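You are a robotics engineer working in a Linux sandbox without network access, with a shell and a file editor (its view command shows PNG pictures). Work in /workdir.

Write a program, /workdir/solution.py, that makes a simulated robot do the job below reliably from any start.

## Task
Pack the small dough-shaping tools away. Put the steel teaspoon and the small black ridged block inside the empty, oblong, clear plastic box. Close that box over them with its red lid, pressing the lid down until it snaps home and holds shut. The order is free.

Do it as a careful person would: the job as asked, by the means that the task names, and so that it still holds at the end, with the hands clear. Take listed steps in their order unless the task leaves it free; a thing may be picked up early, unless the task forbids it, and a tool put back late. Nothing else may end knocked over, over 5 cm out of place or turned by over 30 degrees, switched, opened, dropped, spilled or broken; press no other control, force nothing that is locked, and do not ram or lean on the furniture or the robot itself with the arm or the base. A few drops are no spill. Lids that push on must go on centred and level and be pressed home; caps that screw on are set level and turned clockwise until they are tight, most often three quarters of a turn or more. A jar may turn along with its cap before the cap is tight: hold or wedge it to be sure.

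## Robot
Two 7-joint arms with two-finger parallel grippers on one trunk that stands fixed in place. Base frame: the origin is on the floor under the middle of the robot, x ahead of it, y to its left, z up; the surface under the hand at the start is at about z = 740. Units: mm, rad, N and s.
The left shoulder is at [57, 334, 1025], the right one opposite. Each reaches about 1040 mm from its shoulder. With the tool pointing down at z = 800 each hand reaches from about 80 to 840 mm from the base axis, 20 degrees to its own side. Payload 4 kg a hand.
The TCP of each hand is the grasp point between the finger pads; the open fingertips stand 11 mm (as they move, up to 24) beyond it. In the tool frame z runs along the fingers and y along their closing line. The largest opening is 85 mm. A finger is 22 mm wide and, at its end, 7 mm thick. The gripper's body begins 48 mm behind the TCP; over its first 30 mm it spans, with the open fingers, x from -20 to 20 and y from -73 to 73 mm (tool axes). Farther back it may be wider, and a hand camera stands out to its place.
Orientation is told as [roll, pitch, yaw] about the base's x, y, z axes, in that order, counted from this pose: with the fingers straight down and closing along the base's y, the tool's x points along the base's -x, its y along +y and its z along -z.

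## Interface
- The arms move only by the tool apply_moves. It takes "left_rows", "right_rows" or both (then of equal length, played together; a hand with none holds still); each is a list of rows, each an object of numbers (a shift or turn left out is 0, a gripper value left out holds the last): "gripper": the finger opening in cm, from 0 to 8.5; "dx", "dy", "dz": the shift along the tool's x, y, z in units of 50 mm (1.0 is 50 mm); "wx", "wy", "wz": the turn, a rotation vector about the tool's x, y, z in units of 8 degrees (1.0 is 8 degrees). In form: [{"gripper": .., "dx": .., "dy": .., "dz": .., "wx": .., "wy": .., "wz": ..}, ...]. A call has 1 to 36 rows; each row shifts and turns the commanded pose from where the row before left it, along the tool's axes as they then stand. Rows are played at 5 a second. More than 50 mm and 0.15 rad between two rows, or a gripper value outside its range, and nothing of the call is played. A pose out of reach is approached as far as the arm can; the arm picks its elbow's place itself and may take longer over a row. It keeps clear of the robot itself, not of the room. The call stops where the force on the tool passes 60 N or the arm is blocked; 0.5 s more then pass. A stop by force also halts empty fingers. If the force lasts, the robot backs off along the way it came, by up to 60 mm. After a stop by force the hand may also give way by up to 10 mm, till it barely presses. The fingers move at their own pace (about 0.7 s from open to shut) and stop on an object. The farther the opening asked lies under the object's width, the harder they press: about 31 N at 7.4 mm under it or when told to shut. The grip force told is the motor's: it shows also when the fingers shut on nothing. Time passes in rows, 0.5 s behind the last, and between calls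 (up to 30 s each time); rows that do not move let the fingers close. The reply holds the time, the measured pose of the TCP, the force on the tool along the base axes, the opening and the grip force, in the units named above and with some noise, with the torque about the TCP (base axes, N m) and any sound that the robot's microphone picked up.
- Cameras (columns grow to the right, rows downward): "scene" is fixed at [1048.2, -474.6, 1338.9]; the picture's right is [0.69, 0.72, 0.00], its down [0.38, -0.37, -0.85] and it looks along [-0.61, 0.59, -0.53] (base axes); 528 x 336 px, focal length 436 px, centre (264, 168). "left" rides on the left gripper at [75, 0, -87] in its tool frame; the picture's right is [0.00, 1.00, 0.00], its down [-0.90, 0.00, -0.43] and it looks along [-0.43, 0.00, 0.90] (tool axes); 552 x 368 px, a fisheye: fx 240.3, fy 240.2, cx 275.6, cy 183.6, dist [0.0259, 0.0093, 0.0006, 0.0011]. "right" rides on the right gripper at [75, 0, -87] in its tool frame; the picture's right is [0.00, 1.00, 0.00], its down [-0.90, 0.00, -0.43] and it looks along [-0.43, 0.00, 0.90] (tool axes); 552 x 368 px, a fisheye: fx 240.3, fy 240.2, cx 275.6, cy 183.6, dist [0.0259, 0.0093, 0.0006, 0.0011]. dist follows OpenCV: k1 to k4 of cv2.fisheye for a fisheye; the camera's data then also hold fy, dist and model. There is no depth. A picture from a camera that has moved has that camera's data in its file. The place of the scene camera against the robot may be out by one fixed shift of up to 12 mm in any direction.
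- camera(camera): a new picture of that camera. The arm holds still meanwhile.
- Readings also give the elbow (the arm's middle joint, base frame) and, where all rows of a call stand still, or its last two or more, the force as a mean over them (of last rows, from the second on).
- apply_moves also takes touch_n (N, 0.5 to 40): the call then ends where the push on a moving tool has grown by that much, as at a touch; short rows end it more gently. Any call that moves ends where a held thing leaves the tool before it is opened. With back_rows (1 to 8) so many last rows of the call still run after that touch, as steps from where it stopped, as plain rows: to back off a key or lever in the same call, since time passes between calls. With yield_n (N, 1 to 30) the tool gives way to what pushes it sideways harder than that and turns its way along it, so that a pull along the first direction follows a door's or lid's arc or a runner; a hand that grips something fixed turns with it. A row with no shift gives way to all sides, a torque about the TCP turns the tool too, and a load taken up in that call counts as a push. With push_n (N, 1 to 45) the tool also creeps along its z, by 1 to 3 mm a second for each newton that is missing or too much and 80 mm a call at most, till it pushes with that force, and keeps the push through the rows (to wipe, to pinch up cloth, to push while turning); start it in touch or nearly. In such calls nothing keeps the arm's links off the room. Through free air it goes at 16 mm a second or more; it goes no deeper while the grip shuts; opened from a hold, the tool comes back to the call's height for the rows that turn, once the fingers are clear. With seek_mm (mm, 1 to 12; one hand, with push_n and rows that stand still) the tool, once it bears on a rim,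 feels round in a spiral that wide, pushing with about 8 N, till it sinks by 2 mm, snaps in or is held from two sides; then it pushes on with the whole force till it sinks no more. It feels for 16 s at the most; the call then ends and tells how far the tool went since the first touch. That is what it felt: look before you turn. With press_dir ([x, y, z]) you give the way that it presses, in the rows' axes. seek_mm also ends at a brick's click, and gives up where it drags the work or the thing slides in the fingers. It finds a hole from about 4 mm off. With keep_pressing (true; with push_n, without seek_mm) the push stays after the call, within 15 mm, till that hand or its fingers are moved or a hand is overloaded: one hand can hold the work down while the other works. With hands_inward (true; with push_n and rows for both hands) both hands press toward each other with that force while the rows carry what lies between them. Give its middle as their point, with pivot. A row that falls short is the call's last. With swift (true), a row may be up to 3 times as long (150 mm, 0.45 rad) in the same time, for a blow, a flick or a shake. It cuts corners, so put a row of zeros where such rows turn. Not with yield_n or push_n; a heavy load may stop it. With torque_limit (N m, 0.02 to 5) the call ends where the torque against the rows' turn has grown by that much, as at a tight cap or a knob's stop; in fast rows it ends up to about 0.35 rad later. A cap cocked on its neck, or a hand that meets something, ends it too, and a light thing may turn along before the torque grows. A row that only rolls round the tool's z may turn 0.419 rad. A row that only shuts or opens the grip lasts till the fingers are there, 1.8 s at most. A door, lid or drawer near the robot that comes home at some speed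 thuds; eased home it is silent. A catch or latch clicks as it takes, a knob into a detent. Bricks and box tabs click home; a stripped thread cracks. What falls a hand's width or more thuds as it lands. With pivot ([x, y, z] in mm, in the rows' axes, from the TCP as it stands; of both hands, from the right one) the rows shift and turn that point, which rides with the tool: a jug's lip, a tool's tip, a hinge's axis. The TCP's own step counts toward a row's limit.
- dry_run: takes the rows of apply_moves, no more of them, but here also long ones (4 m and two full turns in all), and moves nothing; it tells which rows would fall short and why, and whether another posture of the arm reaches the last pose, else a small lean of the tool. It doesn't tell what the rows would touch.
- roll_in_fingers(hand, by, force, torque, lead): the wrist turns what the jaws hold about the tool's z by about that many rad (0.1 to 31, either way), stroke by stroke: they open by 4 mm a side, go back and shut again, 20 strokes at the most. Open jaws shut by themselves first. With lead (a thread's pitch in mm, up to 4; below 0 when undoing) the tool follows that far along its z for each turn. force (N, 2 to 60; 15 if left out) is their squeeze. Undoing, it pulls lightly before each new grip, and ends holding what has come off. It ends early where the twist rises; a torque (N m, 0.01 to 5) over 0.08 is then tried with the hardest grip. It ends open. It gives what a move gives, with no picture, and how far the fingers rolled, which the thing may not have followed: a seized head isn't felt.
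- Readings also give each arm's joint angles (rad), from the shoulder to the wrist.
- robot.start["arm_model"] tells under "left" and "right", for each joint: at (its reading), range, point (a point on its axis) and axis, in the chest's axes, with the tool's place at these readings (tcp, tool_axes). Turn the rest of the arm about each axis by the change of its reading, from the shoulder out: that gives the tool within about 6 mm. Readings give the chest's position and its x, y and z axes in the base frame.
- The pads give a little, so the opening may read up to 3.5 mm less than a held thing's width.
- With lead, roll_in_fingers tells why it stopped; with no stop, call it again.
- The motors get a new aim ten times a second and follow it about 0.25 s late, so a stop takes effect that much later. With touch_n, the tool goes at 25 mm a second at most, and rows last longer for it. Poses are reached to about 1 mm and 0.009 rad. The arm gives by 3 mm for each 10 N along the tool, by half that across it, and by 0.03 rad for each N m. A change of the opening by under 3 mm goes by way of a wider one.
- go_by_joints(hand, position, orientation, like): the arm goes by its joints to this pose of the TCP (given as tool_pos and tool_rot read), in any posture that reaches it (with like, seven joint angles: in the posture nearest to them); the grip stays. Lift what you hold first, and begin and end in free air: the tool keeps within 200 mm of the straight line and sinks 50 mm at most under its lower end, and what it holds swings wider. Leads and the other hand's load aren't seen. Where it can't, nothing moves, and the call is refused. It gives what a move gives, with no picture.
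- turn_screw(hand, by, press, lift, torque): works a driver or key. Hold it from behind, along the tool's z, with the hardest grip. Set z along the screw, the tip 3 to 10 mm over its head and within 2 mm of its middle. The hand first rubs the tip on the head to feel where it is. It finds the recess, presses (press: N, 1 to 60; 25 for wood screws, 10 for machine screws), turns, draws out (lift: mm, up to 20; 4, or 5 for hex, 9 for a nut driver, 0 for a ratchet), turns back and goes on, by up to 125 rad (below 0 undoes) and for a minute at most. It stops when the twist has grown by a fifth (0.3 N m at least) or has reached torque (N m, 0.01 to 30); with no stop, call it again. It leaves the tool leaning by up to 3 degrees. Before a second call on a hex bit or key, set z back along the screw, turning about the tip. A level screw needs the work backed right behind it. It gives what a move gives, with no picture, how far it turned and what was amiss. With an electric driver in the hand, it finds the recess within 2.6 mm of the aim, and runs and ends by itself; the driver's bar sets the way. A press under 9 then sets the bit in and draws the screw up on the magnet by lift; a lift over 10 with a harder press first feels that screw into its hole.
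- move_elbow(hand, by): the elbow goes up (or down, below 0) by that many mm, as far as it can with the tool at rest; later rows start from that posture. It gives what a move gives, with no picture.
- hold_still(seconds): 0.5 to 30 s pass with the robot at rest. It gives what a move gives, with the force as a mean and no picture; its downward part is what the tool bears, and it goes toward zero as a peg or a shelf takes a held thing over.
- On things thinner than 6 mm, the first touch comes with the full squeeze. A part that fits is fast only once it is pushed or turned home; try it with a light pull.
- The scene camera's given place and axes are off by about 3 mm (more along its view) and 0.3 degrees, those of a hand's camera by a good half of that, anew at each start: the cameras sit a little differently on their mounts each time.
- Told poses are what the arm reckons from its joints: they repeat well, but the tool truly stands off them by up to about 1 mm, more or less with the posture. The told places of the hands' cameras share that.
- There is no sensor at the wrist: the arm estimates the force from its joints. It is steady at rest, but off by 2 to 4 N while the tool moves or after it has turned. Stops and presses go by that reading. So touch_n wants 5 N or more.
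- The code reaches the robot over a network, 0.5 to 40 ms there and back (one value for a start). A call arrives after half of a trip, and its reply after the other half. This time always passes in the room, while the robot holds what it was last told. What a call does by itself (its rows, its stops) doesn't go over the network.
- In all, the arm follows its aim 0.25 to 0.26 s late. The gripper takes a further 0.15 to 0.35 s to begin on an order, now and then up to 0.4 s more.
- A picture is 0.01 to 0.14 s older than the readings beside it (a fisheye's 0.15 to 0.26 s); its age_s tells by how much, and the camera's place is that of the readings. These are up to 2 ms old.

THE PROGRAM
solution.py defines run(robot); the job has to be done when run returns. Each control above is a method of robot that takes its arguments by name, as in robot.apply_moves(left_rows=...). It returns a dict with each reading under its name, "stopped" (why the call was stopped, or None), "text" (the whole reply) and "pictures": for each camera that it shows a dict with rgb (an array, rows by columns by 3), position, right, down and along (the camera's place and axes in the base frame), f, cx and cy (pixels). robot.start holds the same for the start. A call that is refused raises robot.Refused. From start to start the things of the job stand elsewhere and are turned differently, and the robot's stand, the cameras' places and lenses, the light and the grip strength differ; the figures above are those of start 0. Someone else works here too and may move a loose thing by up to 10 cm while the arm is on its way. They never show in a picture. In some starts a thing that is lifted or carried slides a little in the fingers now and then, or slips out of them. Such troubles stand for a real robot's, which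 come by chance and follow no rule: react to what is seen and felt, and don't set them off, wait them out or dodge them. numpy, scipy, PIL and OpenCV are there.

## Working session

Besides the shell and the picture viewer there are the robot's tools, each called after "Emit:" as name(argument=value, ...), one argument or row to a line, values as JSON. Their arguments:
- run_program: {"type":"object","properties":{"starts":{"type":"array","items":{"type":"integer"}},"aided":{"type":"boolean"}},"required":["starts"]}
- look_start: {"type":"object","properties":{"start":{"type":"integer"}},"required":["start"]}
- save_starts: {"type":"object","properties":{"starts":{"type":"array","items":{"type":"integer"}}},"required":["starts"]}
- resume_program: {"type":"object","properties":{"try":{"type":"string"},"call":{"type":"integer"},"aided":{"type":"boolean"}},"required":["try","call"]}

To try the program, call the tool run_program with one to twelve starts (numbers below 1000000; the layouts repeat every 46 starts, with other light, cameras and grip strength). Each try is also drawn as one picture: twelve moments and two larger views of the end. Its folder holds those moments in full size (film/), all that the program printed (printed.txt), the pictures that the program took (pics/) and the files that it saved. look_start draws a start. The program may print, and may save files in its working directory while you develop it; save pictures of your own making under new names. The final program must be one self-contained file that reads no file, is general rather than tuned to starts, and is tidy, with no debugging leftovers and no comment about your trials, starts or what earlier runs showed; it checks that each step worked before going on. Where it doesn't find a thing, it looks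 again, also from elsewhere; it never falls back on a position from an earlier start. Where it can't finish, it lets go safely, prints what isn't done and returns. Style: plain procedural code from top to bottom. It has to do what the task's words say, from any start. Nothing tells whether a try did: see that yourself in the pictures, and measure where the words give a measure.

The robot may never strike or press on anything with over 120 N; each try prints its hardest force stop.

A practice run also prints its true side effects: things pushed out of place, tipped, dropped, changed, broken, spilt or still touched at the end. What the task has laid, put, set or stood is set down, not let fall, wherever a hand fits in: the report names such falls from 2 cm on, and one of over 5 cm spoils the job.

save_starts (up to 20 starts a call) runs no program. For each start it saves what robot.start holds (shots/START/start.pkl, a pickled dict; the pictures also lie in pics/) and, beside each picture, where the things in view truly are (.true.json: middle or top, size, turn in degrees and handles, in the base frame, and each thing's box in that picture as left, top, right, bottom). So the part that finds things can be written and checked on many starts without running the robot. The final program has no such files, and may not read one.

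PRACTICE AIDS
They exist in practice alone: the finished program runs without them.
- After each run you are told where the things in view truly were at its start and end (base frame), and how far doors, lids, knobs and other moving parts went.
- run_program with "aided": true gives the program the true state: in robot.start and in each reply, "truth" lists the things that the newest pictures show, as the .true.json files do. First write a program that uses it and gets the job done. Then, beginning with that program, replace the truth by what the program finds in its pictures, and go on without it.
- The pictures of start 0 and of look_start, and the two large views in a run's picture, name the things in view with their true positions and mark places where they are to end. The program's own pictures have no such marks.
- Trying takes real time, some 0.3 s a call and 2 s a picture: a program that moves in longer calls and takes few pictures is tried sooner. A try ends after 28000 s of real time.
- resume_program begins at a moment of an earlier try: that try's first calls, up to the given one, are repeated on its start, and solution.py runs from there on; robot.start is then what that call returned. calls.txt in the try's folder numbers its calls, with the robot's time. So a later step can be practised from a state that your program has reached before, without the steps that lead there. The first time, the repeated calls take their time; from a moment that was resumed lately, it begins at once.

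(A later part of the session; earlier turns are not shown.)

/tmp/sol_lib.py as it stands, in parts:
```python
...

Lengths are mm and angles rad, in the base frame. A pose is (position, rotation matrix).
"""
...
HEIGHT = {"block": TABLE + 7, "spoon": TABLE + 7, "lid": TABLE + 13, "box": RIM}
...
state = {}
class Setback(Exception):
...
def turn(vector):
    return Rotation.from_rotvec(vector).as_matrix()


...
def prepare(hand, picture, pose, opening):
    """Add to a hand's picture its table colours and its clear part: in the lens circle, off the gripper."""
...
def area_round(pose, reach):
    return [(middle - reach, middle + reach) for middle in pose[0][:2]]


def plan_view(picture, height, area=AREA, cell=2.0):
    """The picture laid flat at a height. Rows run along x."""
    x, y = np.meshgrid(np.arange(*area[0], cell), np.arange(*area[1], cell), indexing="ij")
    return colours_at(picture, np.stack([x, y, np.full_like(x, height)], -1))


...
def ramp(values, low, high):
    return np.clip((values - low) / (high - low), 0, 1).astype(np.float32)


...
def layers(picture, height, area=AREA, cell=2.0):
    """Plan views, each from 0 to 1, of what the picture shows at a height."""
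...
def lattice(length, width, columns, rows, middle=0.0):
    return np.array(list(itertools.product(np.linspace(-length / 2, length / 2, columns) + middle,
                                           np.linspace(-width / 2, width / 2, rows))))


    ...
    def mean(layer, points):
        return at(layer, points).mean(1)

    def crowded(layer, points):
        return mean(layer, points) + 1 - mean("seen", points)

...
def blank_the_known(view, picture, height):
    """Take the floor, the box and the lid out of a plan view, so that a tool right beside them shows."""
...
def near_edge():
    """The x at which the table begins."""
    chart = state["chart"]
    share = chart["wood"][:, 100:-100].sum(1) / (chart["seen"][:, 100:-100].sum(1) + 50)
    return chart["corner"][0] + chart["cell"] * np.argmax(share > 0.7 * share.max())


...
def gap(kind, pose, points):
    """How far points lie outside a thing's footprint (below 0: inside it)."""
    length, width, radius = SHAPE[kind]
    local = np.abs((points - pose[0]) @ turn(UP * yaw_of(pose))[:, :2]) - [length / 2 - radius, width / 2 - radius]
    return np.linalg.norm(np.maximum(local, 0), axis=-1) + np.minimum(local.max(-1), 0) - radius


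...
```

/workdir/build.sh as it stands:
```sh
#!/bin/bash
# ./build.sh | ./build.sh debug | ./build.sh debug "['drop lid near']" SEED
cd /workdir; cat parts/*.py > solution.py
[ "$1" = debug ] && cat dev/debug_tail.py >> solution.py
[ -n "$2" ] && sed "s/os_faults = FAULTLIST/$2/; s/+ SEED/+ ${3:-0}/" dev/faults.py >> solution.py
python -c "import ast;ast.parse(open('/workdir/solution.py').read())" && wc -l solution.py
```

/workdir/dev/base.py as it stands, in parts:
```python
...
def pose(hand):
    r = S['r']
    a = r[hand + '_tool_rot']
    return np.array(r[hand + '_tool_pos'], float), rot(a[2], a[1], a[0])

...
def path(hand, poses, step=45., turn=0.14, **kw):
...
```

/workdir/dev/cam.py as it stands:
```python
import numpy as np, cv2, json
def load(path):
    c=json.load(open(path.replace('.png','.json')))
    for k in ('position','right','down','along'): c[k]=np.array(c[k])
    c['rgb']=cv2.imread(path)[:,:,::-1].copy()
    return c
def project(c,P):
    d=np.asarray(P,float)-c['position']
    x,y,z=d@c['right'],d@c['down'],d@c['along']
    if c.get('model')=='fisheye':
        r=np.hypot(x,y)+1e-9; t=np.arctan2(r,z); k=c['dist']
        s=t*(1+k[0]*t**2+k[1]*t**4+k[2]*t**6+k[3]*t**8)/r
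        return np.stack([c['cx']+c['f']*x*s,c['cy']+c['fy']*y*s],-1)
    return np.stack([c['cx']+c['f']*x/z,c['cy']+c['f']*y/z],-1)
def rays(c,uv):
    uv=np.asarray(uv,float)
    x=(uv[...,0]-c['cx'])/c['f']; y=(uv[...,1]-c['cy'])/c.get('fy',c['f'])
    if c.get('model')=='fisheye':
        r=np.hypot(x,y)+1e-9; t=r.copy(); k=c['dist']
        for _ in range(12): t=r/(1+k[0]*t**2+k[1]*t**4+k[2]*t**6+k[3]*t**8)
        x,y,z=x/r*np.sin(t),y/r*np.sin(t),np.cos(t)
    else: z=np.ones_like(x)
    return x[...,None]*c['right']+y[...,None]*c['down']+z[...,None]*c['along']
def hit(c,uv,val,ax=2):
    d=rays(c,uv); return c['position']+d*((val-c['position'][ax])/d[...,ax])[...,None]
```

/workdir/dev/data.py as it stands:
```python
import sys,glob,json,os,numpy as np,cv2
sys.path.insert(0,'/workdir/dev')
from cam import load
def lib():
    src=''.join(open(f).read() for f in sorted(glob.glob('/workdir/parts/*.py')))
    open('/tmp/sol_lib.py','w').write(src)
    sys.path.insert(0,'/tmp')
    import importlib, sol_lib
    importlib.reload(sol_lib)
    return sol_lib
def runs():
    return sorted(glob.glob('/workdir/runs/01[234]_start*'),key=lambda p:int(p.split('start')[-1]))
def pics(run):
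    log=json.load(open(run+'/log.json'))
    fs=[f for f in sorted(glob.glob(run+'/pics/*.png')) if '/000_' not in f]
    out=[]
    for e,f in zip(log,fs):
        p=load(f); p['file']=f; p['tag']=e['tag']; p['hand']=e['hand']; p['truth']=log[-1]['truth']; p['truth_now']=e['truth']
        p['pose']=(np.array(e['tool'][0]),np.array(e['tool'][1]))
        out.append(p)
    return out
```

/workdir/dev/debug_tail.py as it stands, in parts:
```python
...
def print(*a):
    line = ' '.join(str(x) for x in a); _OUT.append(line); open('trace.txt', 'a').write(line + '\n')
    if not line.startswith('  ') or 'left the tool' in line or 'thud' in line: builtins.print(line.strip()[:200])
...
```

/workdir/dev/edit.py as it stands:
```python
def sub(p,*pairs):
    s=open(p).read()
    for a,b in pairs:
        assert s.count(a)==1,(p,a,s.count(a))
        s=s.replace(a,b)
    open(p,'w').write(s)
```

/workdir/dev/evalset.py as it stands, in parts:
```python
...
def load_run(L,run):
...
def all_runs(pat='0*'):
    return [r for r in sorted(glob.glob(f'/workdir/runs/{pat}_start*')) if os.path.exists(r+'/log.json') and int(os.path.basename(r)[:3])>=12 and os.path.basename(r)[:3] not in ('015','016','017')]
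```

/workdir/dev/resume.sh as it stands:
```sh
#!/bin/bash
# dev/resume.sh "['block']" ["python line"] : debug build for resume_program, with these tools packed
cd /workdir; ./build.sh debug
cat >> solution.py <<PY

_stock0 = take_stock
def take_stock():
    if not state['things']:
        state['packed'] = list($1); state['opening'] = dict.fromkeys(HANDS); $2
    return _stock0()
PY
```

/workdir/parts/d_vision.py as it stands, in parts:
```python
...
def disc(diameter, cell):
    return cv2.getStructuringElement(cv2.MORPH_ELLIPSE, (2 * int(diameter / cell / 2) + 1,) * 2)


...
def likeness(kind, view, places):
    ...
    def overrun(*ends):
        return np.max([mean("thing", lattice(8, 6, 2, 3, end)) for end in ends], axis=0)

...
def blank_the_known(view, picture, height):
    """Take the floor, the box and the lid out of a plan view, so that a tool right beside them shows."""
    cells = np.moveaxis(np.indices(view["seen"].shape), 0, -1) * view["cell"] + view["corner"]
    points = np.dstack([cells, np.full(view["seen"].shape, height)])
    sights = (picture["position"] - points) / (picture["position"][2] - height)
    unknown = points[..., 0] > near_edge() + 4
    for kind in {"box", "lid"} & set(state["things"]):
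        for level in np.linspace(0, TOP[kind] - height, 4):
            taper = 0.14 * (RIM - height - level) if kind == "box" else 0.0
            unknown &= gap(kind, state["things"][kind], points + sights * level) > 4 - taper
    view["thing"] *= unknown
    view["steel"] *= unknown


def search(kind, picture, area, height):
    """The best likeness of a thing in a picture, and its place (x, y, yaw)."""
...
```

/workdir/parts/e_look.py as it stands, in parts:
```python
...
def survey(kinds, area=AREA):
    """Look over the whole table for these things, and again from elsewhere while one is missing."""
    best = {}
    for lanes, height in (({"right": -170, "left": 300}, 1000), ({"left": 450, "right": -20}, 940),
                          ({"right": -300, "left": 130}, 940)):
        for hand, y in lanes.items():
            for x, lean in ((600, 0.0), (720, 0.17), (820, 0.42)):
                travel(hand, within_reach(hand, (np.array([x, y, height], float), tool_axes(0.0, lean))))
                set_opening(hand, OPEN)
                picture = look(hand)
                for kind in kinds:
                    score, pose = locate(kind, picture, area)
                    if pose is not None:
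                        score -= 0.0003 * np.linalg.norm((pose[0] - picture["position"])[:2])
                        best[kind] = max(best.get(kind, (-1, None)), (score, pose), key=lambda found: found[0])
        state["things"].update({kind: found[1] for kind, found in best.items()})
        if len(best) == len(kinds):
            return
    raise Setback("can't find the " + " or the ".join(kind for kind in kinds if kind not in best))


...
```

View /workdir/runs/056_start36/film.png

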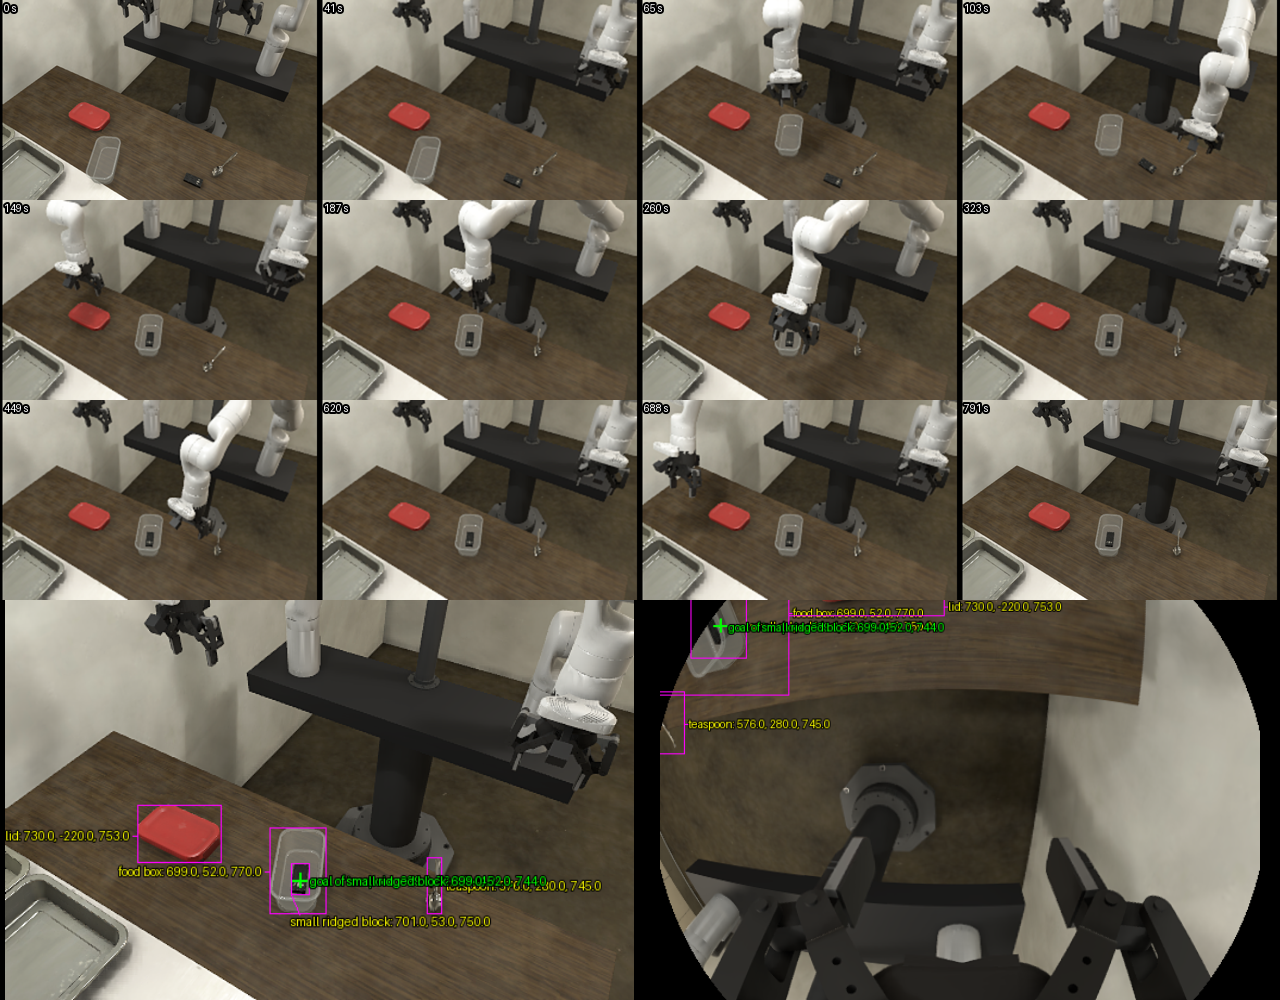

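View /tmp/m.png

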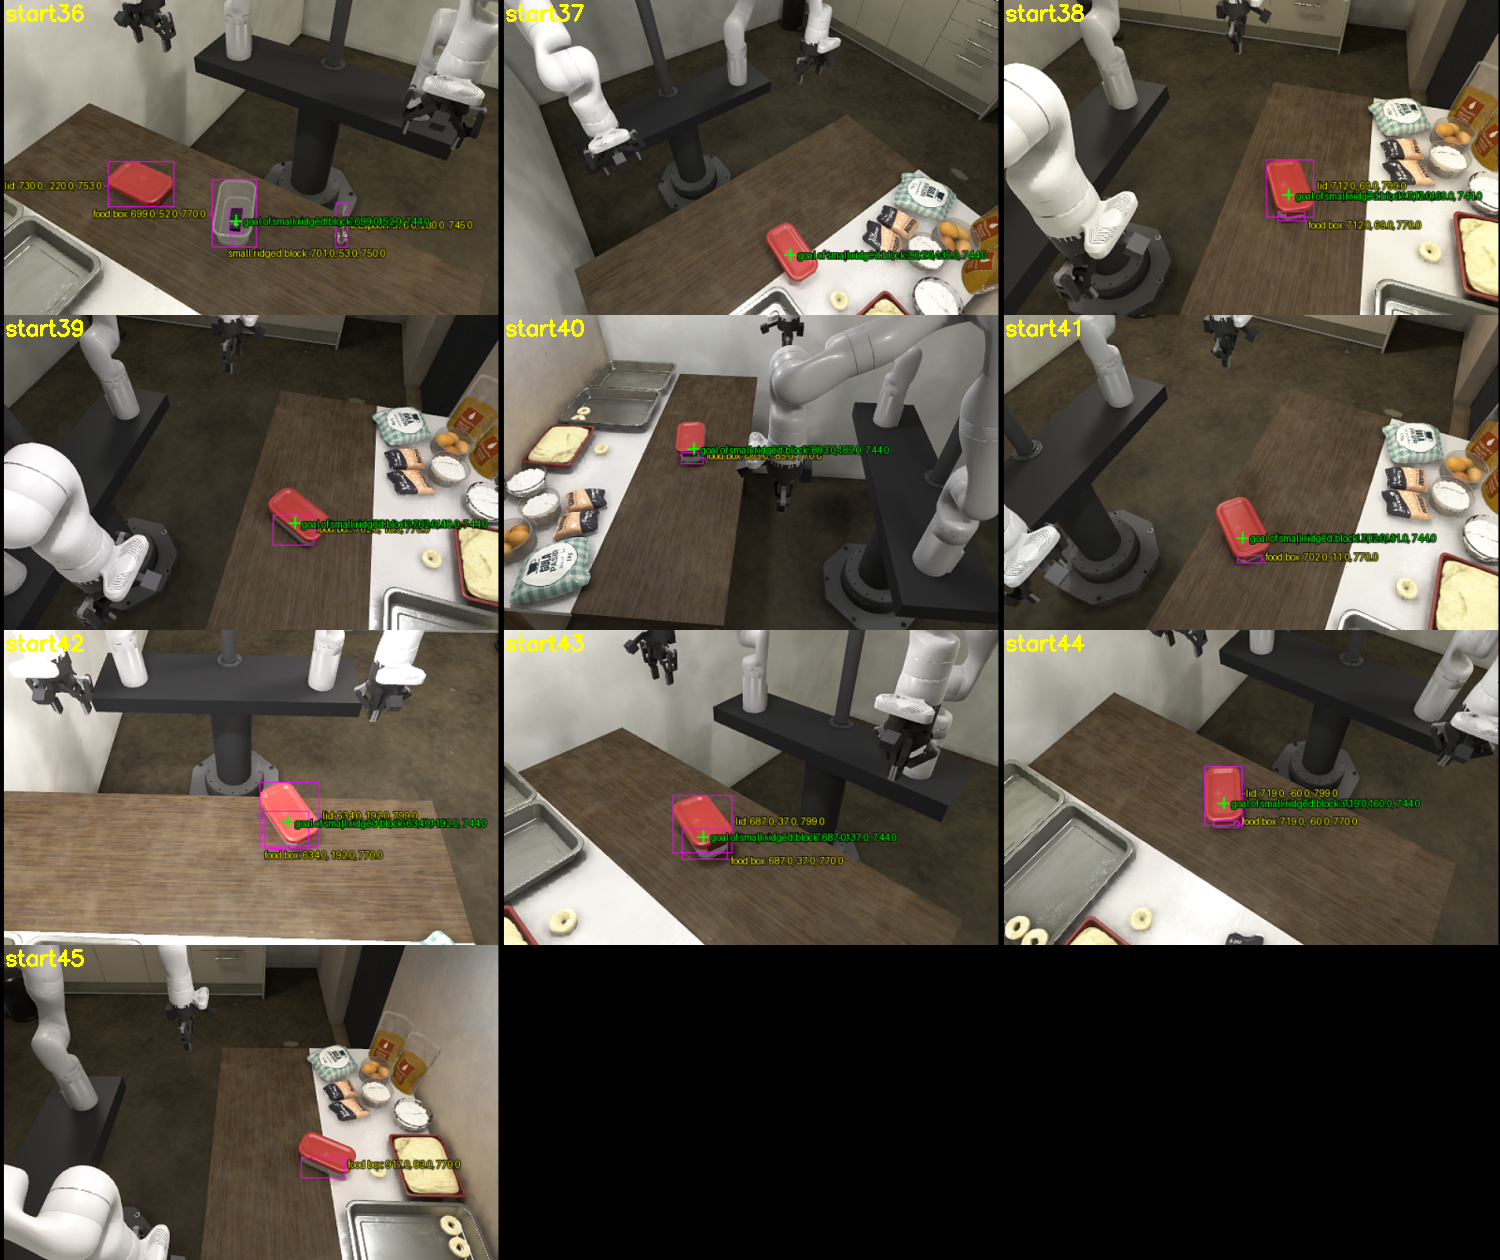

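View /tmp/m2.png

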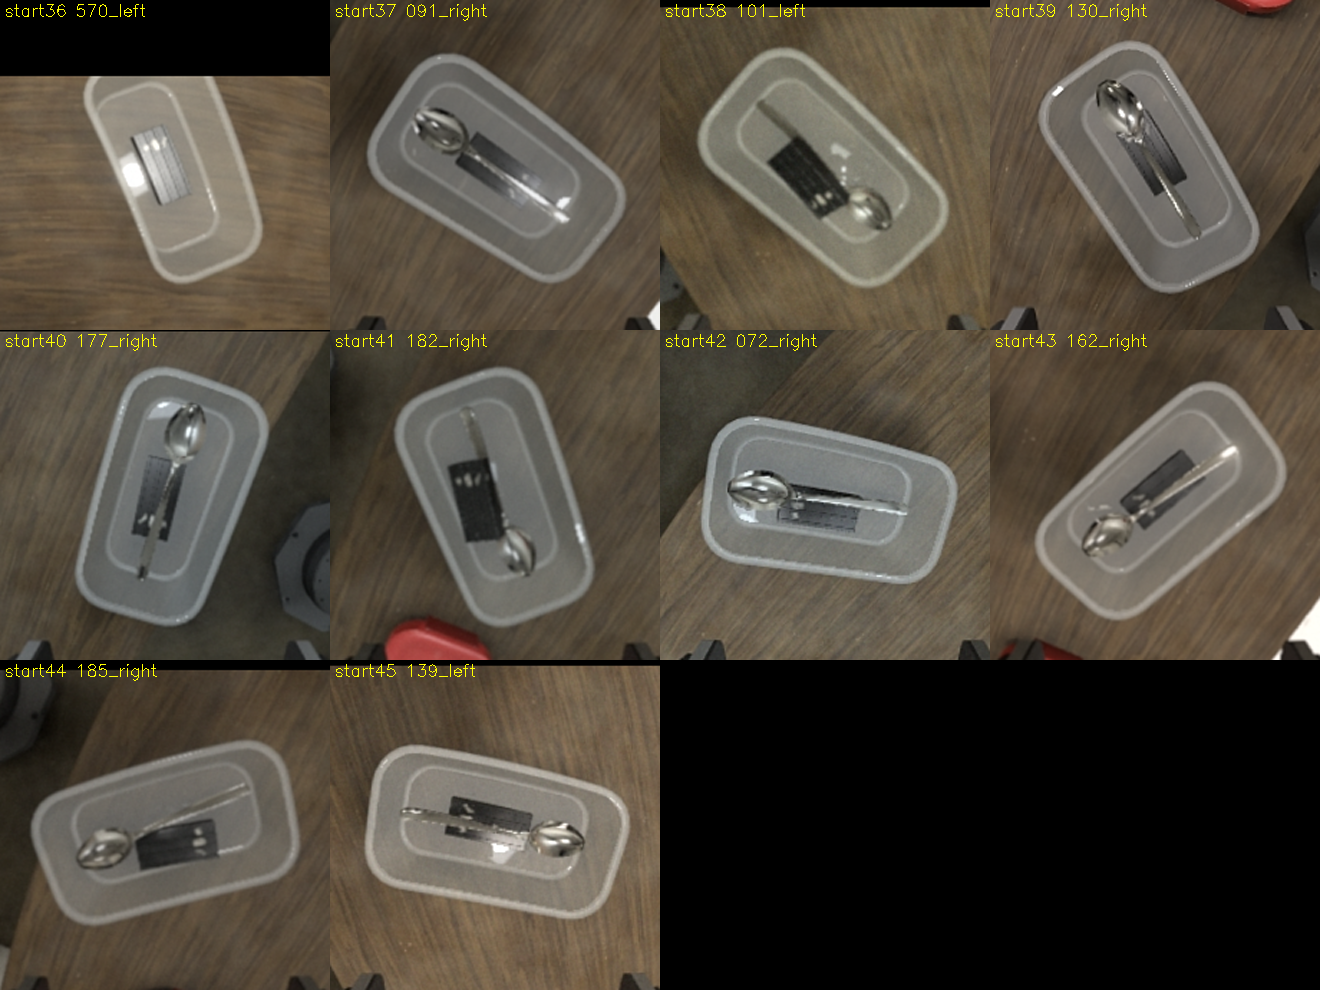

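```bash
cd /workdir && cat > dev/raw.py <<'E'
import sys; sys.path.insert(0,'/workdir/dev')
from data import *
def raw_run(L,d,lo=0,hi=10**6):
    L.state.update(tint={})
    fs=[f for f in sorted(glob.glob(d+'/pics/*.png'),key=lambda f:int(os.path.basename(f).split('_')[0])) if '/000_' not in f and 'scene' not in f]
    def prep(f):
        p=load(f); y=np.array(p['right']); dn=np.array(p['down']); al=np.array(p['along'])
        x=-0.9028*dn-0.43*al; z=-0.43*dn+0.9028*al; R=np.c_[x,y,z]
        hand='left' if 'left' in os.path.basename(f) else 'right'
        return dict(L.prepare(hand,p,(np.array(p['position'])-R@L.CAMERA_AT,R),85.0),n=int(os.path.basename(f).split('_')[0]),hand=hand)
    for h in ('left','right'): prep([f for f in fs if h in os.path.basename(f)][0])
    return [prep(f) for f in fs if lo<=int(os.path.basename(f).split('_')[0])<=hi]
E
python - <<'E'
import sys; sys.path.insert(0,'/workdir/dev')
from raw import *
L=lib(); P=raw_run(L,'/workdir/runs/056_start36',95,230)
c=np.array([576,280,747.]); area=((476,676),(180,380)); rows=[]
for p in P:
    col,v=L.plan_view(p,747,area)
    if v[20:80,35:65].mean()<0.95 or np.linalg.norm((p['position']-c)[:2])>220: continue
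    lay=L.layers(p,747,area); light=(col[...,1]-p['wood'][1]).astype(np.float32)
    g=cv2.GaussianBlur(light,None,0.5)
    odd=np.abs(g-L.ndimage.median_filter(g,11))
    ims=[np.clip((np.exp(col)-4)*1.5,0,255).astype(np.uint8)[:,:,::-1]]+[np.dstack([(x*255).astype(np.uint8)]*3) for x in (lay['steel'],L.ramp(odd,0.1,0.3))]
    im=cv2.resize(np.vstack(ims),None,fx=1.8,fy=1.8,interpolation=cv2.INTER_NEAREST); cv2.putText(im,str(p['n']),(3,12),0,0.45,(0,255,255)); rows.append(im)
print(len(rows)); rows=rows[:16]
while len(rows)%8: rows.append(rows[0]*0)
cv2.imwrite('/tmp/m.png',np.vstack([np.hstack(rows[i:i+8]) for i in range(0,len(rows),8)]))
E
grep -n "" runs/056_start36/calls.txt | awk '$2>135 && $2<185' | head -40
```

```text
13
73:73 136.2 s apply_moves
74:74 138.1 s apply_moves
75:75 139.2 s apply_moves
76:76 140.7 s apply_moves
77:77 142.9 s apply_moves
78:78 144.0 s apply_moves
79:79 146.5 s apply_moves
80:80 149.0 s apply_moves
81:81 149.0 s camera
82:82 151.7 s apply_moves
83:83 154.7 s apply_moves
84:84 156.5 s apply_moves
85:85 156.5 s camera
86:86 158.5 s apply_moves
87:87 158.5 s camera
88:88 160.8 s apply_moves
89:89 160.8 s camera
90:90 163.1 s apply_moves
91:91 163.1 s camera
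92:92 165.1 s apply_moves
93:93 165.1 s camera
94:94 166.4 s apply_moves
95:95 167.9 s apply_moves
96:96 169.0 s apply_moves
97:97 170.9 s apply_moves
98:98 172.3 s apply_moves
99:99 173.8 s apply_moves
100:100 175.7 s apply_moves
101:101 176.8 s apply_moves
102:102 179.4 s apply_moves
103:103 181.7 s apply_moves
104:104 181.7 s camera
105:105 184.2 s apply_moves
```

View /tmp/m.png

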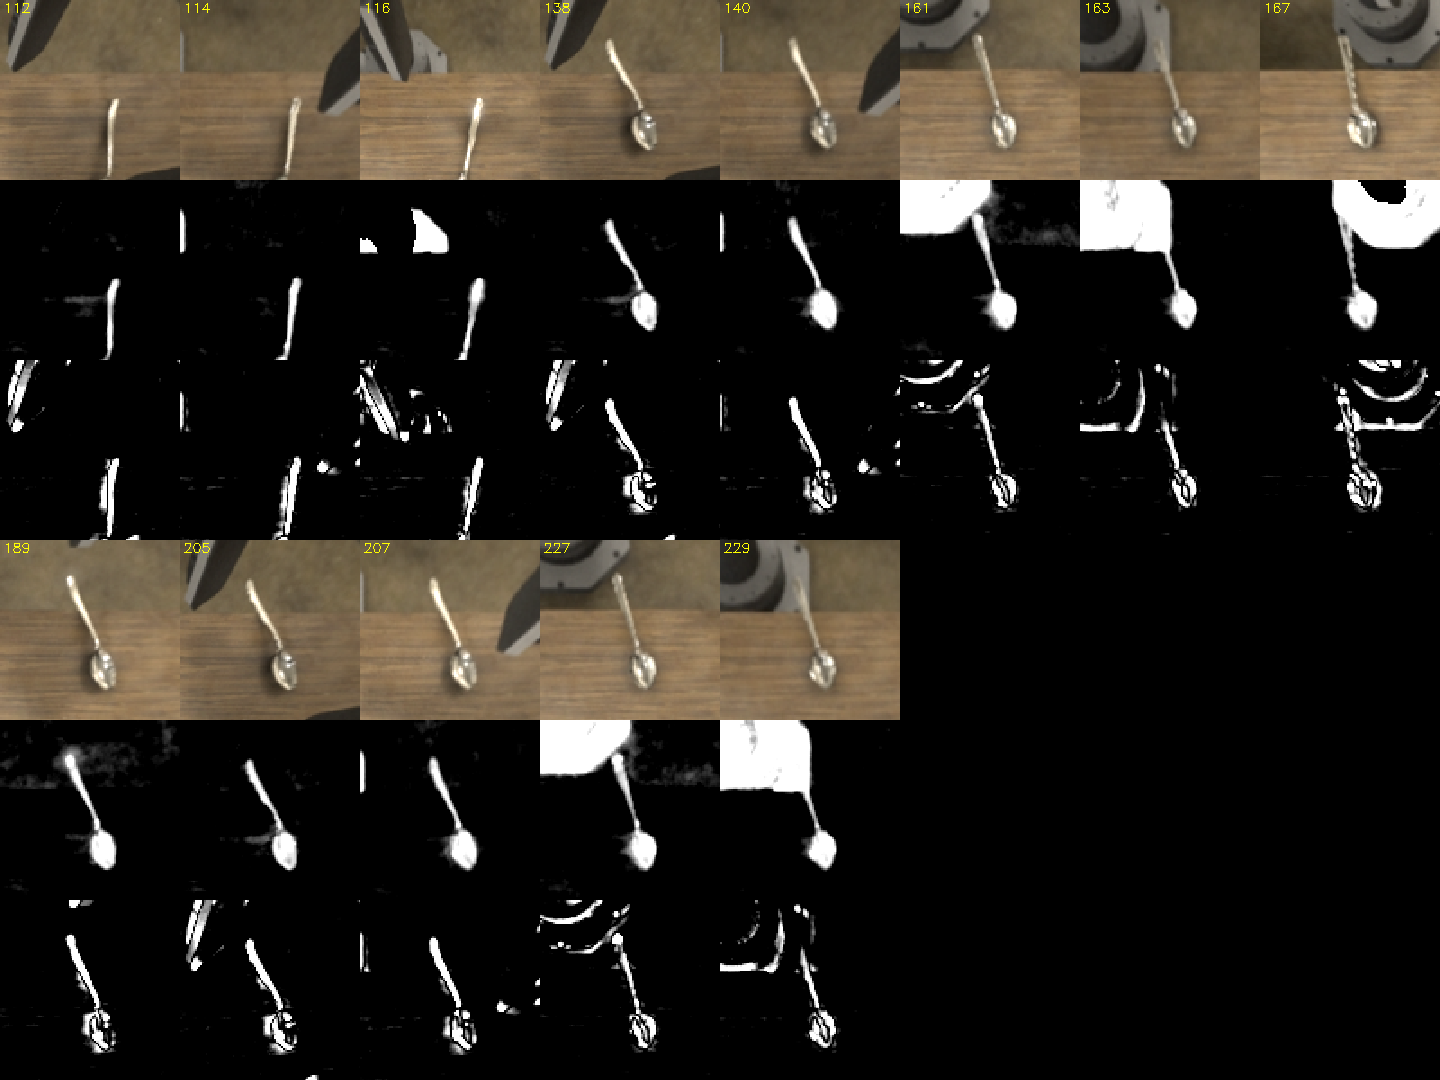

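```bash
cd /workdir && cp -r parts parts_bak_056 && python - <<'E'
import sys; sys.path.insert(0,'dev')
from edit import sub
sub('parts/d_vision.py',
('''    """Take the floor, the box and the lid out of a plan view, so that a tool right beside them shows."""
''','''    """Take the floor, the box and the lid out of a plan view, so that a tool right beside them shows.

    Slender steel stays over the floor, as the spoon's handle may stand out beyond the table.
    """
'''),
('''    unknown = points[..., 0] > near_edge() + 4
    for kind''','''    floor = points[..., 0] < near_edge() + 4
    view["thing"][floor] = 0.0
    view["steel"][floor] = cv2.morphologyEx(view["steel"], cv2.MORPH_TOPHAT, disc(18, view["cell"]))[floor]
    for kind'''),
('''            unknown &= gap(kind, state["things"][kind], points + sights * level) > 4 - taper
    view["thing"] *= unknown
    view["steel"] *= unknown
''','''            known = gap(kind, state["things"][kind], points + sights * level) < 4 - taper
            view["thing"][known] = view["steel"][known] = 0.0
'''))
E
cat > dev/t_edge.py <<'E'
# false finds / misses of the tools near the table's edge, on logged aided runs
import sys; sys.path.insert(0,'/workdir/dev')
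from evalset import *
from multiprocessing import Pool
L=lib()
def one(run):
    out=[]; P=list(load_run(L,run))
    try: edge=float([l for l in open(run+'/trace.txt') if ' edge ' in l][0].split()[-1])
    except Exception: return out
    L.near_edge=lambda: edge
    for p in P:
        if p['held'] or not p['things'] or 'box' not in p['things']: continue
        L.state['things']={k:(np.array(v[0]),np.array(v[1])) for k,v in p['things'].items()}
        for kind in L.TOOLS:
            if kind not in p['truth']: continue
            s,pl=L.search(kind,p,((420.,edge+140),(-480.,720.)),L.HEIGHT[kind])
            if pl is not None and s>0.45:
                out.append((kind,round(s,2),round(float(np.linalg.norm(pl[:2]-p['truth'][kind]['centre'][:2]))),p['run'],p['n'],pl[:2].round().tolist(),edge))
    return out
R=[r for r in all_runs() if os.path.basename(r)[:3] in ('043','051','054')]
O=[x for o in Pool(os.cpu_count()).map(one,R,1) for x in o]
for kind in L.TOOLS:
    F=sorted([x for x in O if x[0]==kind and x[2]>25 and x[5][0]<x[6]+70],key=lambda x:-x[1])
    print(kind,'true',sum(x[0]==kind and x[2]<=25 for x in O),'false near edge (best first):'); [print('  ',x) for x in F[:8]]
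E
python - <<'E'
import sys; sys.path.insert(0,'/workdir/dev')
from raw import *
L=lib(); P=raw_run(L,'/workdir/runs/056_start36',135,230); L.near_edge=lambda:554.0
L.state['things']={'box':(np.array([699,52,801.]),L.turn(L.UP*np.radians(25))),'lid':(np.array([730,-220,753.]),L.turn(L.UP*-1.57))}
for p in P:
    s,pl=L.search('spoon',p,L.AREA,747)
    if s>0.5: print(p['n'],round(s,2),(pl[:2]-[576,280]).round(1),round(np.degrees(pl[2])-15))
E
time python dev/t_edge.py
```

```text
138 0.76 [-0.2 -0.5] 7
140 0.9 [-2.9 -0.8] 5
143 0.63 [106.4 330.6] 163
145 0.84 [-3.6 -4.9] 7
150 0.63 [106.9 332.9] 164
153 0.82 [-0.1  1.2] 9
161 0.9 [-2.8  0.7] 1
167 0.69 [-1.6  1.8] -1
175 0.85 [-1.7  0.3] 9
189 0.87 [-1.3 -1.4] 5
200 0.63 [106.3 331.7] 163
205 0.77 [ 0.2 -0.3] 7
207 0.89 [-2.8 -0.9] 4
209 0.62 [106.3 331.9] 163
211 0.85 [-2.9 -5.1] 7
216 0.63 [109.4 333.5] 162
219 0.82 [-2.  -0.9] 9
227 0.89 [-3.   0.8] 0
block true 21 false near edge (best first):
   ('block', 0.71, 221, '043_start74', 16, [626.0, 312.0], 604.0)
   ('block', 0.7, 218, '054_start120', 17, [629.0, 312.0], 602.0)
   ('block', 0.65, 134, '054_start127', 114, [600.0, 151.0], 554.0)
   ('block', 0.63, 228, '043_start74', 34, [637.0, 319.0], 604.0)
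   ('block', 0.63, 228, '043_start74', 36, [637.0, 319.0], 604.0)
   ('block', 0.63, 243, '051_start109', 16, [643.0, 318.0], 604.0)
   ('block', 0.61, 190, '054_start120', 44, [644.0, 325.0], 602.0)
   ('block', 0.61, 187, '054_start120', 46, [635.0, 319.0], 602.0)
spoon true 33 false near edge (best first):
   ('spoon', 0.69, 405, '051_start79', 45, [670.0, 671.0], 602.0)
   ('spoon', 0.69, 553, '051_start79', 93, [670.0, 666.0], 602.0)
   ('spoon', 0.68, 562, '051_start79', 140, [669.0, 667.0], 602.0)
   ('spoon', 0.67, 559, '051_start79', 150, [671.0, 664.0], 602.0)
   ('spoon', 0.67, 333, '054_start120', 34, [671.0, 656.0], 602.0)
   ('spoon', 0.64, 534, '043_start96', 79, [668.0, 656.0], 600.0)
   ('spoon', 0.64, 519, '054_start120', 109, [671.0, 650.0], 602.0)
   ('spoon', 0.63, 219, '043_start96', 31, [667.0, 660.0], 600.0)
real	3m13.271s
user	5m44.680s
sys	0m25.603s
```

```bash
cd /workdir && python - <<'E'
import sys; sys.path.insert(0,'/workdir/dev')
from evalset import *
from raw import raw_run
L=lib(); rows=[]
def tile(p,c,edge):
    L.near_edge=lambda:edge
    area=((c[0]-130,c[0]+130),(c[1]-130,c[1]+130)); v=L.layers(p,747,area); col,_=L.plan_view(p,747,area)
    L.blank_the_known(v,p,747)
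    ims=[np.clip((np.exp(col)-4)*1.4,0,255).astype(np.uint8)[:,:,::-1]]+[np.dstack([(v[k]*255).astype(np.uint8)]*3) for k in ('steel','thing')]
    return cv2.resize(np.vstack(ims),None,fx=2,fy=2)
L.state['things']={}
for run,n,c,e in (('051_start79',45,(670,671),602),('051_start79',93,(670,666),602),('054_start120',34,(671,656),602),('043_start96',79,(668,656),600)):
    p=[p for p in load_run(L,'/workdir/runs/'+run) if p['n']==n][0]; rows.append(tile(p,c,e))
p=raw_run(L,'/workdir/runs/056_start36',143,143)[0]; rows.append(tile(p,(682,611),554))
cv2.imwrite('/tmp/m.png',np.hstack(rows))
E
grep -h "truly, at the start" -r runs/*/ 2>/dev/null | head -1; python - <<'E'
import glob,json
ys=[]
for f in glob.glob('/workdir/runs/0*/log.json'):
    try: L=json.load(open(f))
    except: continue
    for e in L:
        for n in ('teaspoon','small ridged block'):
            t=e.get('truth',{}).get(n)
            if t: ys.append((t['centre'][1],n,f.split('/')[-2]))
ys=sorted(set(ys)); print(ys[-6:], ys[:3])
E
```

```text
[(504.0, 'small ridged block', '027_start23'), (525.0, 'small ridged block', '031_start115'), (559.0, 'teaspoon', '013_start15'), (559.0, 'teaspoon', '026_start15'), (559.0, 'teaspoon', '030_start61'), (559.0, 'teaspoon', '031_start107')] [(-335.0, 'teaspoon', '028_start48'), (-330.0, 'small ridged block', '028_start48'), (-328.0, 'teaspoon', '028_start48')]
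```

View /tmp/m.png

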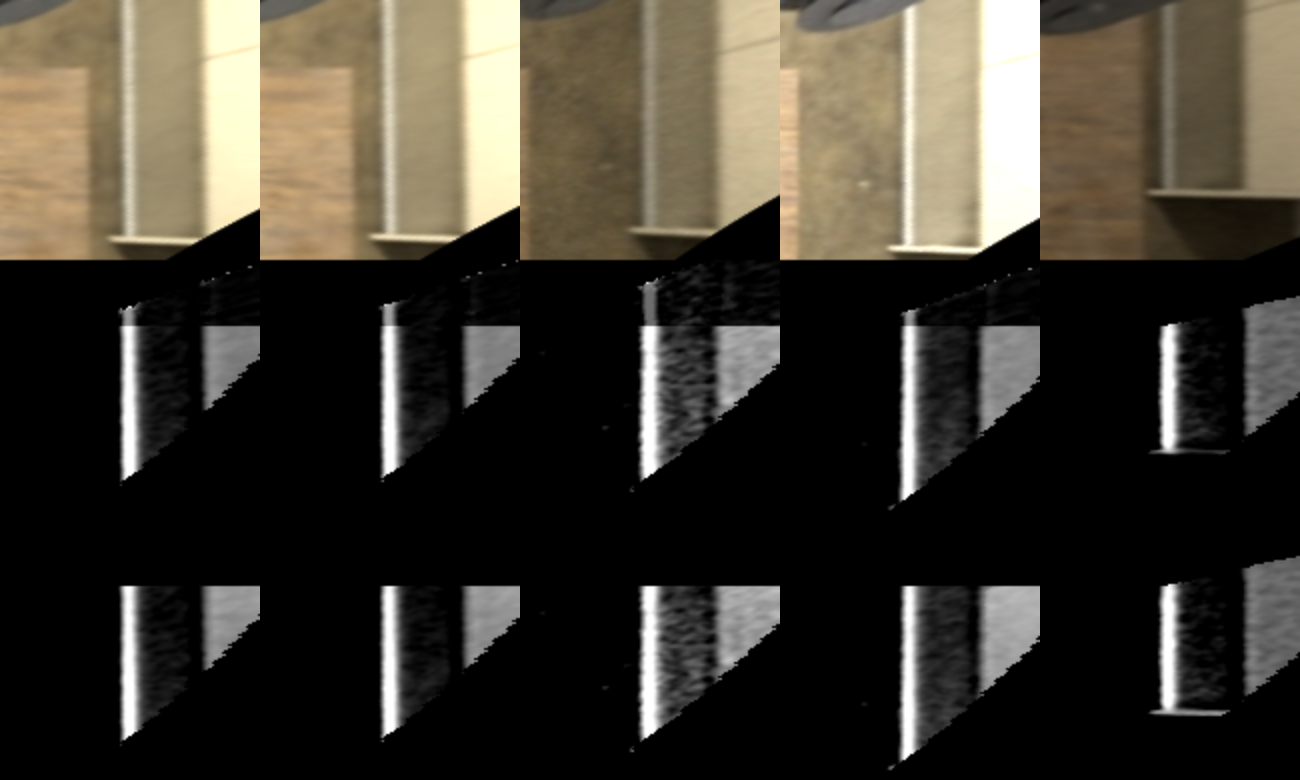

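```bash
cd /workdir && cat > dev/t_over.py <<'E'
import sys; sys.path.insert(0,'/workdir/dev')
from evalset import *
from multiprocessing import Pool
import types
src=''.join(open(f).read() for f in sorted(glob.glob('/workdir/parts/*.py')))
def mod(s):
    m=types.ModuleType('m'); exec(s,m.__dict__); return m
old='np.max([mean("thing", lattice(8, 6, 2, 3, end))'; assert old in src
A=mod(src); B=mod(src.replace(old,'np.max([crowded("thing", lattice(8, 6, 2, 3, end))'))
def one(run):
    out=[]; P=list(load_run(A,run))
    edge=float([l for l in open(run+'/trace.txt') if ' edge ' in l][0].split()[-1])
    for p in P:
        if p['held']: continue
        for M in (A,B):
            M.near_edge=lambda: edge
            M.state['things']={k:(np.array(v[0]),np.array(v[1])) for k,v in (p['things'] or {}).items()}
        t=p['truth'].get('spoon')
        if t and t['centre'][2]<749 and np.linalg.norm((t['centre']-p['position'])[:2])<330:
            r=[M.search('spoon',p,A.area_round((np.array(t['centre']),),110),747.) for M in (A,B)]
            if r[0][1] is not None and r[0][0]>0.62 and np.linalg.norm(r[0][1][:2]-t['centre'][:2])<15:
                out.append(('T',r[0][0],r[1][0],p['run'],p['n'],np.linalg.norm(t['centre']-p['position']),np.linalg.norm(r[1][1][:2]-t['centre'][:2])))
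        if p['position'][1]>150:
            r=[M.search('spoon',p,((520.,860.),(590.,740.)),747.) for M in (A,B)]
            if r[0][0]>0.5: out.append(('F',r[0][0],r[1][0],p['run'],p['n']))
    return out
R=[r for r in all_runs() if os.path.basename(r)[:3] in ('043','051','054')]
O=[x for o in Pool(os.cpu_count()).map(one,R,1) for x in o]
T=[x for x in O if x[0]=='T']; F=[x for x in O if x[0]=='F']
print('true',len(T),'lost',[(x[3],x[4],round(x[1],2),round(x[2],2),round(x[5])) for x in T if x[2]<0.62 or x[6]>15])
print('false >0.62 before',sum(x[1]>0.62 for x in F),'after',sum(x[2]>0.62 for x in F),'best after',sorted([(round(x[2],2),x[3],x[4]) for x in F])[-4:])
E
time python dev/t_over.py
```

```text
true 269 lost [('043_start102', 12, 0.78, 0.49, 382), ('043_start71', 33, 0.85, 0.55, 265), ('043_start74', 30, 0.92, 0.62, 334), ('043_start96', 10, 0.67, 0.59, 388), ('043_start96', 33, 0.65, 0.42, 319), ('051_start81', 11, 0.92, 0.62, 348), ('054_start117', 32, 0.74, 0.44, 263), ('054_start119', 41, 0.89, 0.59, 326), ('054_start120', 42, 0.92, 0.62, 334), ('054_start123', 83, 0.66, 0.36, 231), ('054_start127', 10, 0.76, 0.46, 345), ('054_start138', 10, 0.86, 0.58, 343), ('054_start138', 33, 0.78, 0.61, 247), ('054_start138', 56, 0.66, 0.36, 359), ('054_start138', 58, 0.71, 0.41, 360)]
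false >0.62 before 0 after 0 best after []
real	1m13.972s
user	2m11.995s
sys	0m9.810s
```

```bash
cd /workdir && python - <<'E'
import sys; sys.path.insert(0,'dev')
from edit import sub
sub('parts/e_look.py',
('''                    if pose is not None:
                        score -= 0.0003 * np.linalg.norm((pose[0] - picture["position"])[:2])
''','''                    distance = np.inf if pose is None else np.linalg.norm((pose[0] - picture["position"])[:2])
                    if distance < 420:
                        score -= 0.0003 * distance
'''))
E
dev/resume.sh "['block']" "state['taken'].add('spoon')"
```

```text
1470 solution.py
```

Emit:
resume_program(
  try="runs/056_start36",
  call=104,
  aided=true,
)

```text
start 36: the program ran to its end; ended at 341 s after 92 calls; force stops 0; side effects: none; picture: runs/057_start36/film.png
truly, at the start (base frame, mm): teaspoon middle [651.0, 337.0, 747.0], turned -17.0 degrees; food box top [865.0, -25.0, 744.0], turned 24.0 degrees; small ridged block middle [766.0, 265.0, 746.0], turned -86.0 degrees; food box middle [865.0, -25.0, 770.0], turned 24.0 degrees; lid middle [730.0, -220.0, 753.0], turned -90.0 degrees
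truly, at the end (base frame, mm): food box top [707.0, 55.0, 744.0], turned 25.0 degrees; small ridged block middle [702.0, 54.0, 750.0], turned -154.0 degrees; food box middle [707.0, 55.0, 770.0], turned 25.0 degrees; lid middle [707.0, 55.0, 799.0], turned 25.0 degrees
END clock 340.8 calls 92 cpu 26
```

```bash
cd /workdir && cut -c1-150 runs/057_start36/trace.txt | grep -v "rim breaks" | head -40; grep snap runs/057_start36/trace.txt
```

```text
  #29 survey spoon at [574.2 278.3 747. ] yaw 24 err [-1.8 -1.7] 8.5 truez 745.0 tilt 6
  #29 survey lid at [ 730.3 -219.5  753. ] yaw -90 err [0.3 0.5] 0.0 truez 753.0 tilt 3
  #29 survey box at [699.3  51.6 801. ] yaw 25 err [ 0.3 -0.4] 0.0 truez 770.0 tilt 0
  #29 edge 552.0
  #29 plan spoon ('left', 0.0, 0, 0)
  #32 spot spoon None (true [576.0, 280.0, 745.0])
  #34 spot spoon at [574.3 281.  747. ] yaw 18 err [-1.7  1. ] 2.6 truez 745.0 tilt 6
  #38 touch_down None z 765.5 w 36.3
  #39 grip left spoon 6.8
  #42 spot box at [696.4  50.9 801. ] yaw 25 err [-2.6 -1.1] 0.0 truez 770.0 tilt 0
      #45 t=257.0 left stop=row 8 (left hand): TOUCH [] F=[1.0, 3.0, 1.1] w=6.8
  #45 touch_down 17.054373534619685 z 801.0 w 6.8
  #46 released [array([696.2,  50.1, 801.1])]
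  #50 spot box at [697.6  53.4 801. ] yaw 25 err [-1.4  1.4] 0.2 truez 770.0 tilt 0
  #50 spot spoon None (true [699.0, 54.0, 757.0])
  #50 in box spoon True
  #53 spot box at [698.3  52.1 801. ] yaw 25 err [-0.7  0.1] 0.1 truez 770.0 tilt 0
  #55 spot box at [697.9  52.9 801. ] yaw 25 err [-1.1  0.9] 0.1 truez 770.0 tilt 0
  #55 MEASURE right box at [698.1  52.5 801. ] yaw 25 err [-0.9  0.5] 0.1 truez 770.0 tilt 0
  #57 spot lid at [ 729.7 -219.4  753. ] yaw -90 err [-0.3  0.6] 0.0 truez 753.0 tilt 3
  #59 spot lid at [ 729.4 -221.1  753. ] yaw -90 err [-0.6 -1.1] 0.1 truez 753.0 tilt 3
  #59 MEASURE right lid at [ 729.5 -220.3  753. ] yaw -90 err [-0.5 -0.3] 0.0 truez 753.0 tilt 3
  #63 touch_down None z 769.3 w 40.3
  #67 grip right lid 49.9
  #68 in hand [92.6  0.4  8.4] [0.1 0.6 0.1] F [-0.2  1.5 -1.2] dz 0.5 lid z 754.7 lid at [ 729.3 -226.3  754.7] yaw -90 err [-0.7  0.7] -0.1 truez 75
  #71 spot box at [699.6  52.1 801. ] yaw 25 err [0.6 0.1] 0.3 truez 770.0 tilt 0
  #73 in hand [93.2  0.7 14.1] [ 0.1 -3.2  0.3] F [-1.7 -0.6 -0.5] dz 0.6 lid z 885.7 lid at [671.7  39.1 885.7] yaw 25 err [-1.3  0.1] -0.0 truez 885
      #78 t=317.8 right stop=row 3 (right hand): TOUCH [] F=[0.8, 0.3, 1.8] w=49.9
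  #78 touch_down -2.747122401530305 z 809.1 w 49.9
  #79 released [array([618.6,  15.4, 807.9])]
  #84 spot lid at [702.9  56.3 801. ] yaw 25 err [-1.1  1.3] 0.0 truez 801.0 tilt 0
      #88 t=334.1 left stop=row 7 (left hand): TOUCH [] F=[-1.8, -0.6, 4.1] w=0.0
  #88 touch_down -1.5363520850166879 z 829.2 w 0.0
  #88 touch lid left lean 0
      #90 t=336.1 left stop= ['heard: snap'] F=[-5.9, 0.9, 18.8] w=0.0
END clock 340.8 calls 92 cpu 26
      #90 t=336.1 left stop= ['heard: snap'] F=[-5.9, 0.9, 18.8] w=0.0
```

```bash
cd /workdir; ls runs/056_start41/pics | tail -22 | xargs; ls runs/056_start45/pics | sed -n 8,30p | xargs; python - <<'E'
import cv2,glob,os,numpy as np
def pics(d): return [f for f in sorted(glob.glob(d+'/pics/*.png')) if '/000_' not in f]
def tile(f):
    im=cv2.resize(cv2.imread(f),(414,276)); cv2.putText(im,f.split('/')[1][4:]+' '+os.path.basename(f)[:-4],(5,18),0,0.55,(0,255,255),1); return im
a=pics('runs/056_start41')[-14:-6]; b=pics('runs/056_start45')[8:16]
T=[tile(f) for f in a+b]
cv2.imwrite('/tmp/m.png',np.vstack([np.hstack(T[i:i+4]) for i in range(0,16,4)]))
E
```

```text
152_right.json 152_right.png 171_right.json 171_right.png 176_left.json 176_left.png 179_right.json 179_right.png 182_right.json 182_right.png 184_right.json 184_right.png 186_right.json 186_right.png 196_right.json 196_right.png 199_right.json 199_right.png 201_right.json 201_right.png 214_left.json 214_left.png
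005_right.png 007_right.json 007_right.png 010_right.json 010_right.png 014_left.json 014_left.png 017_left.json 017_left.png 019_left.json 019_left.png 022_left.json 022_left.png 036_left.json 036_left.png 038_left.json 038_left.png 049_left.json 049_left.png 065_right.json 065_right.png 070_left.json 070_left.png
```

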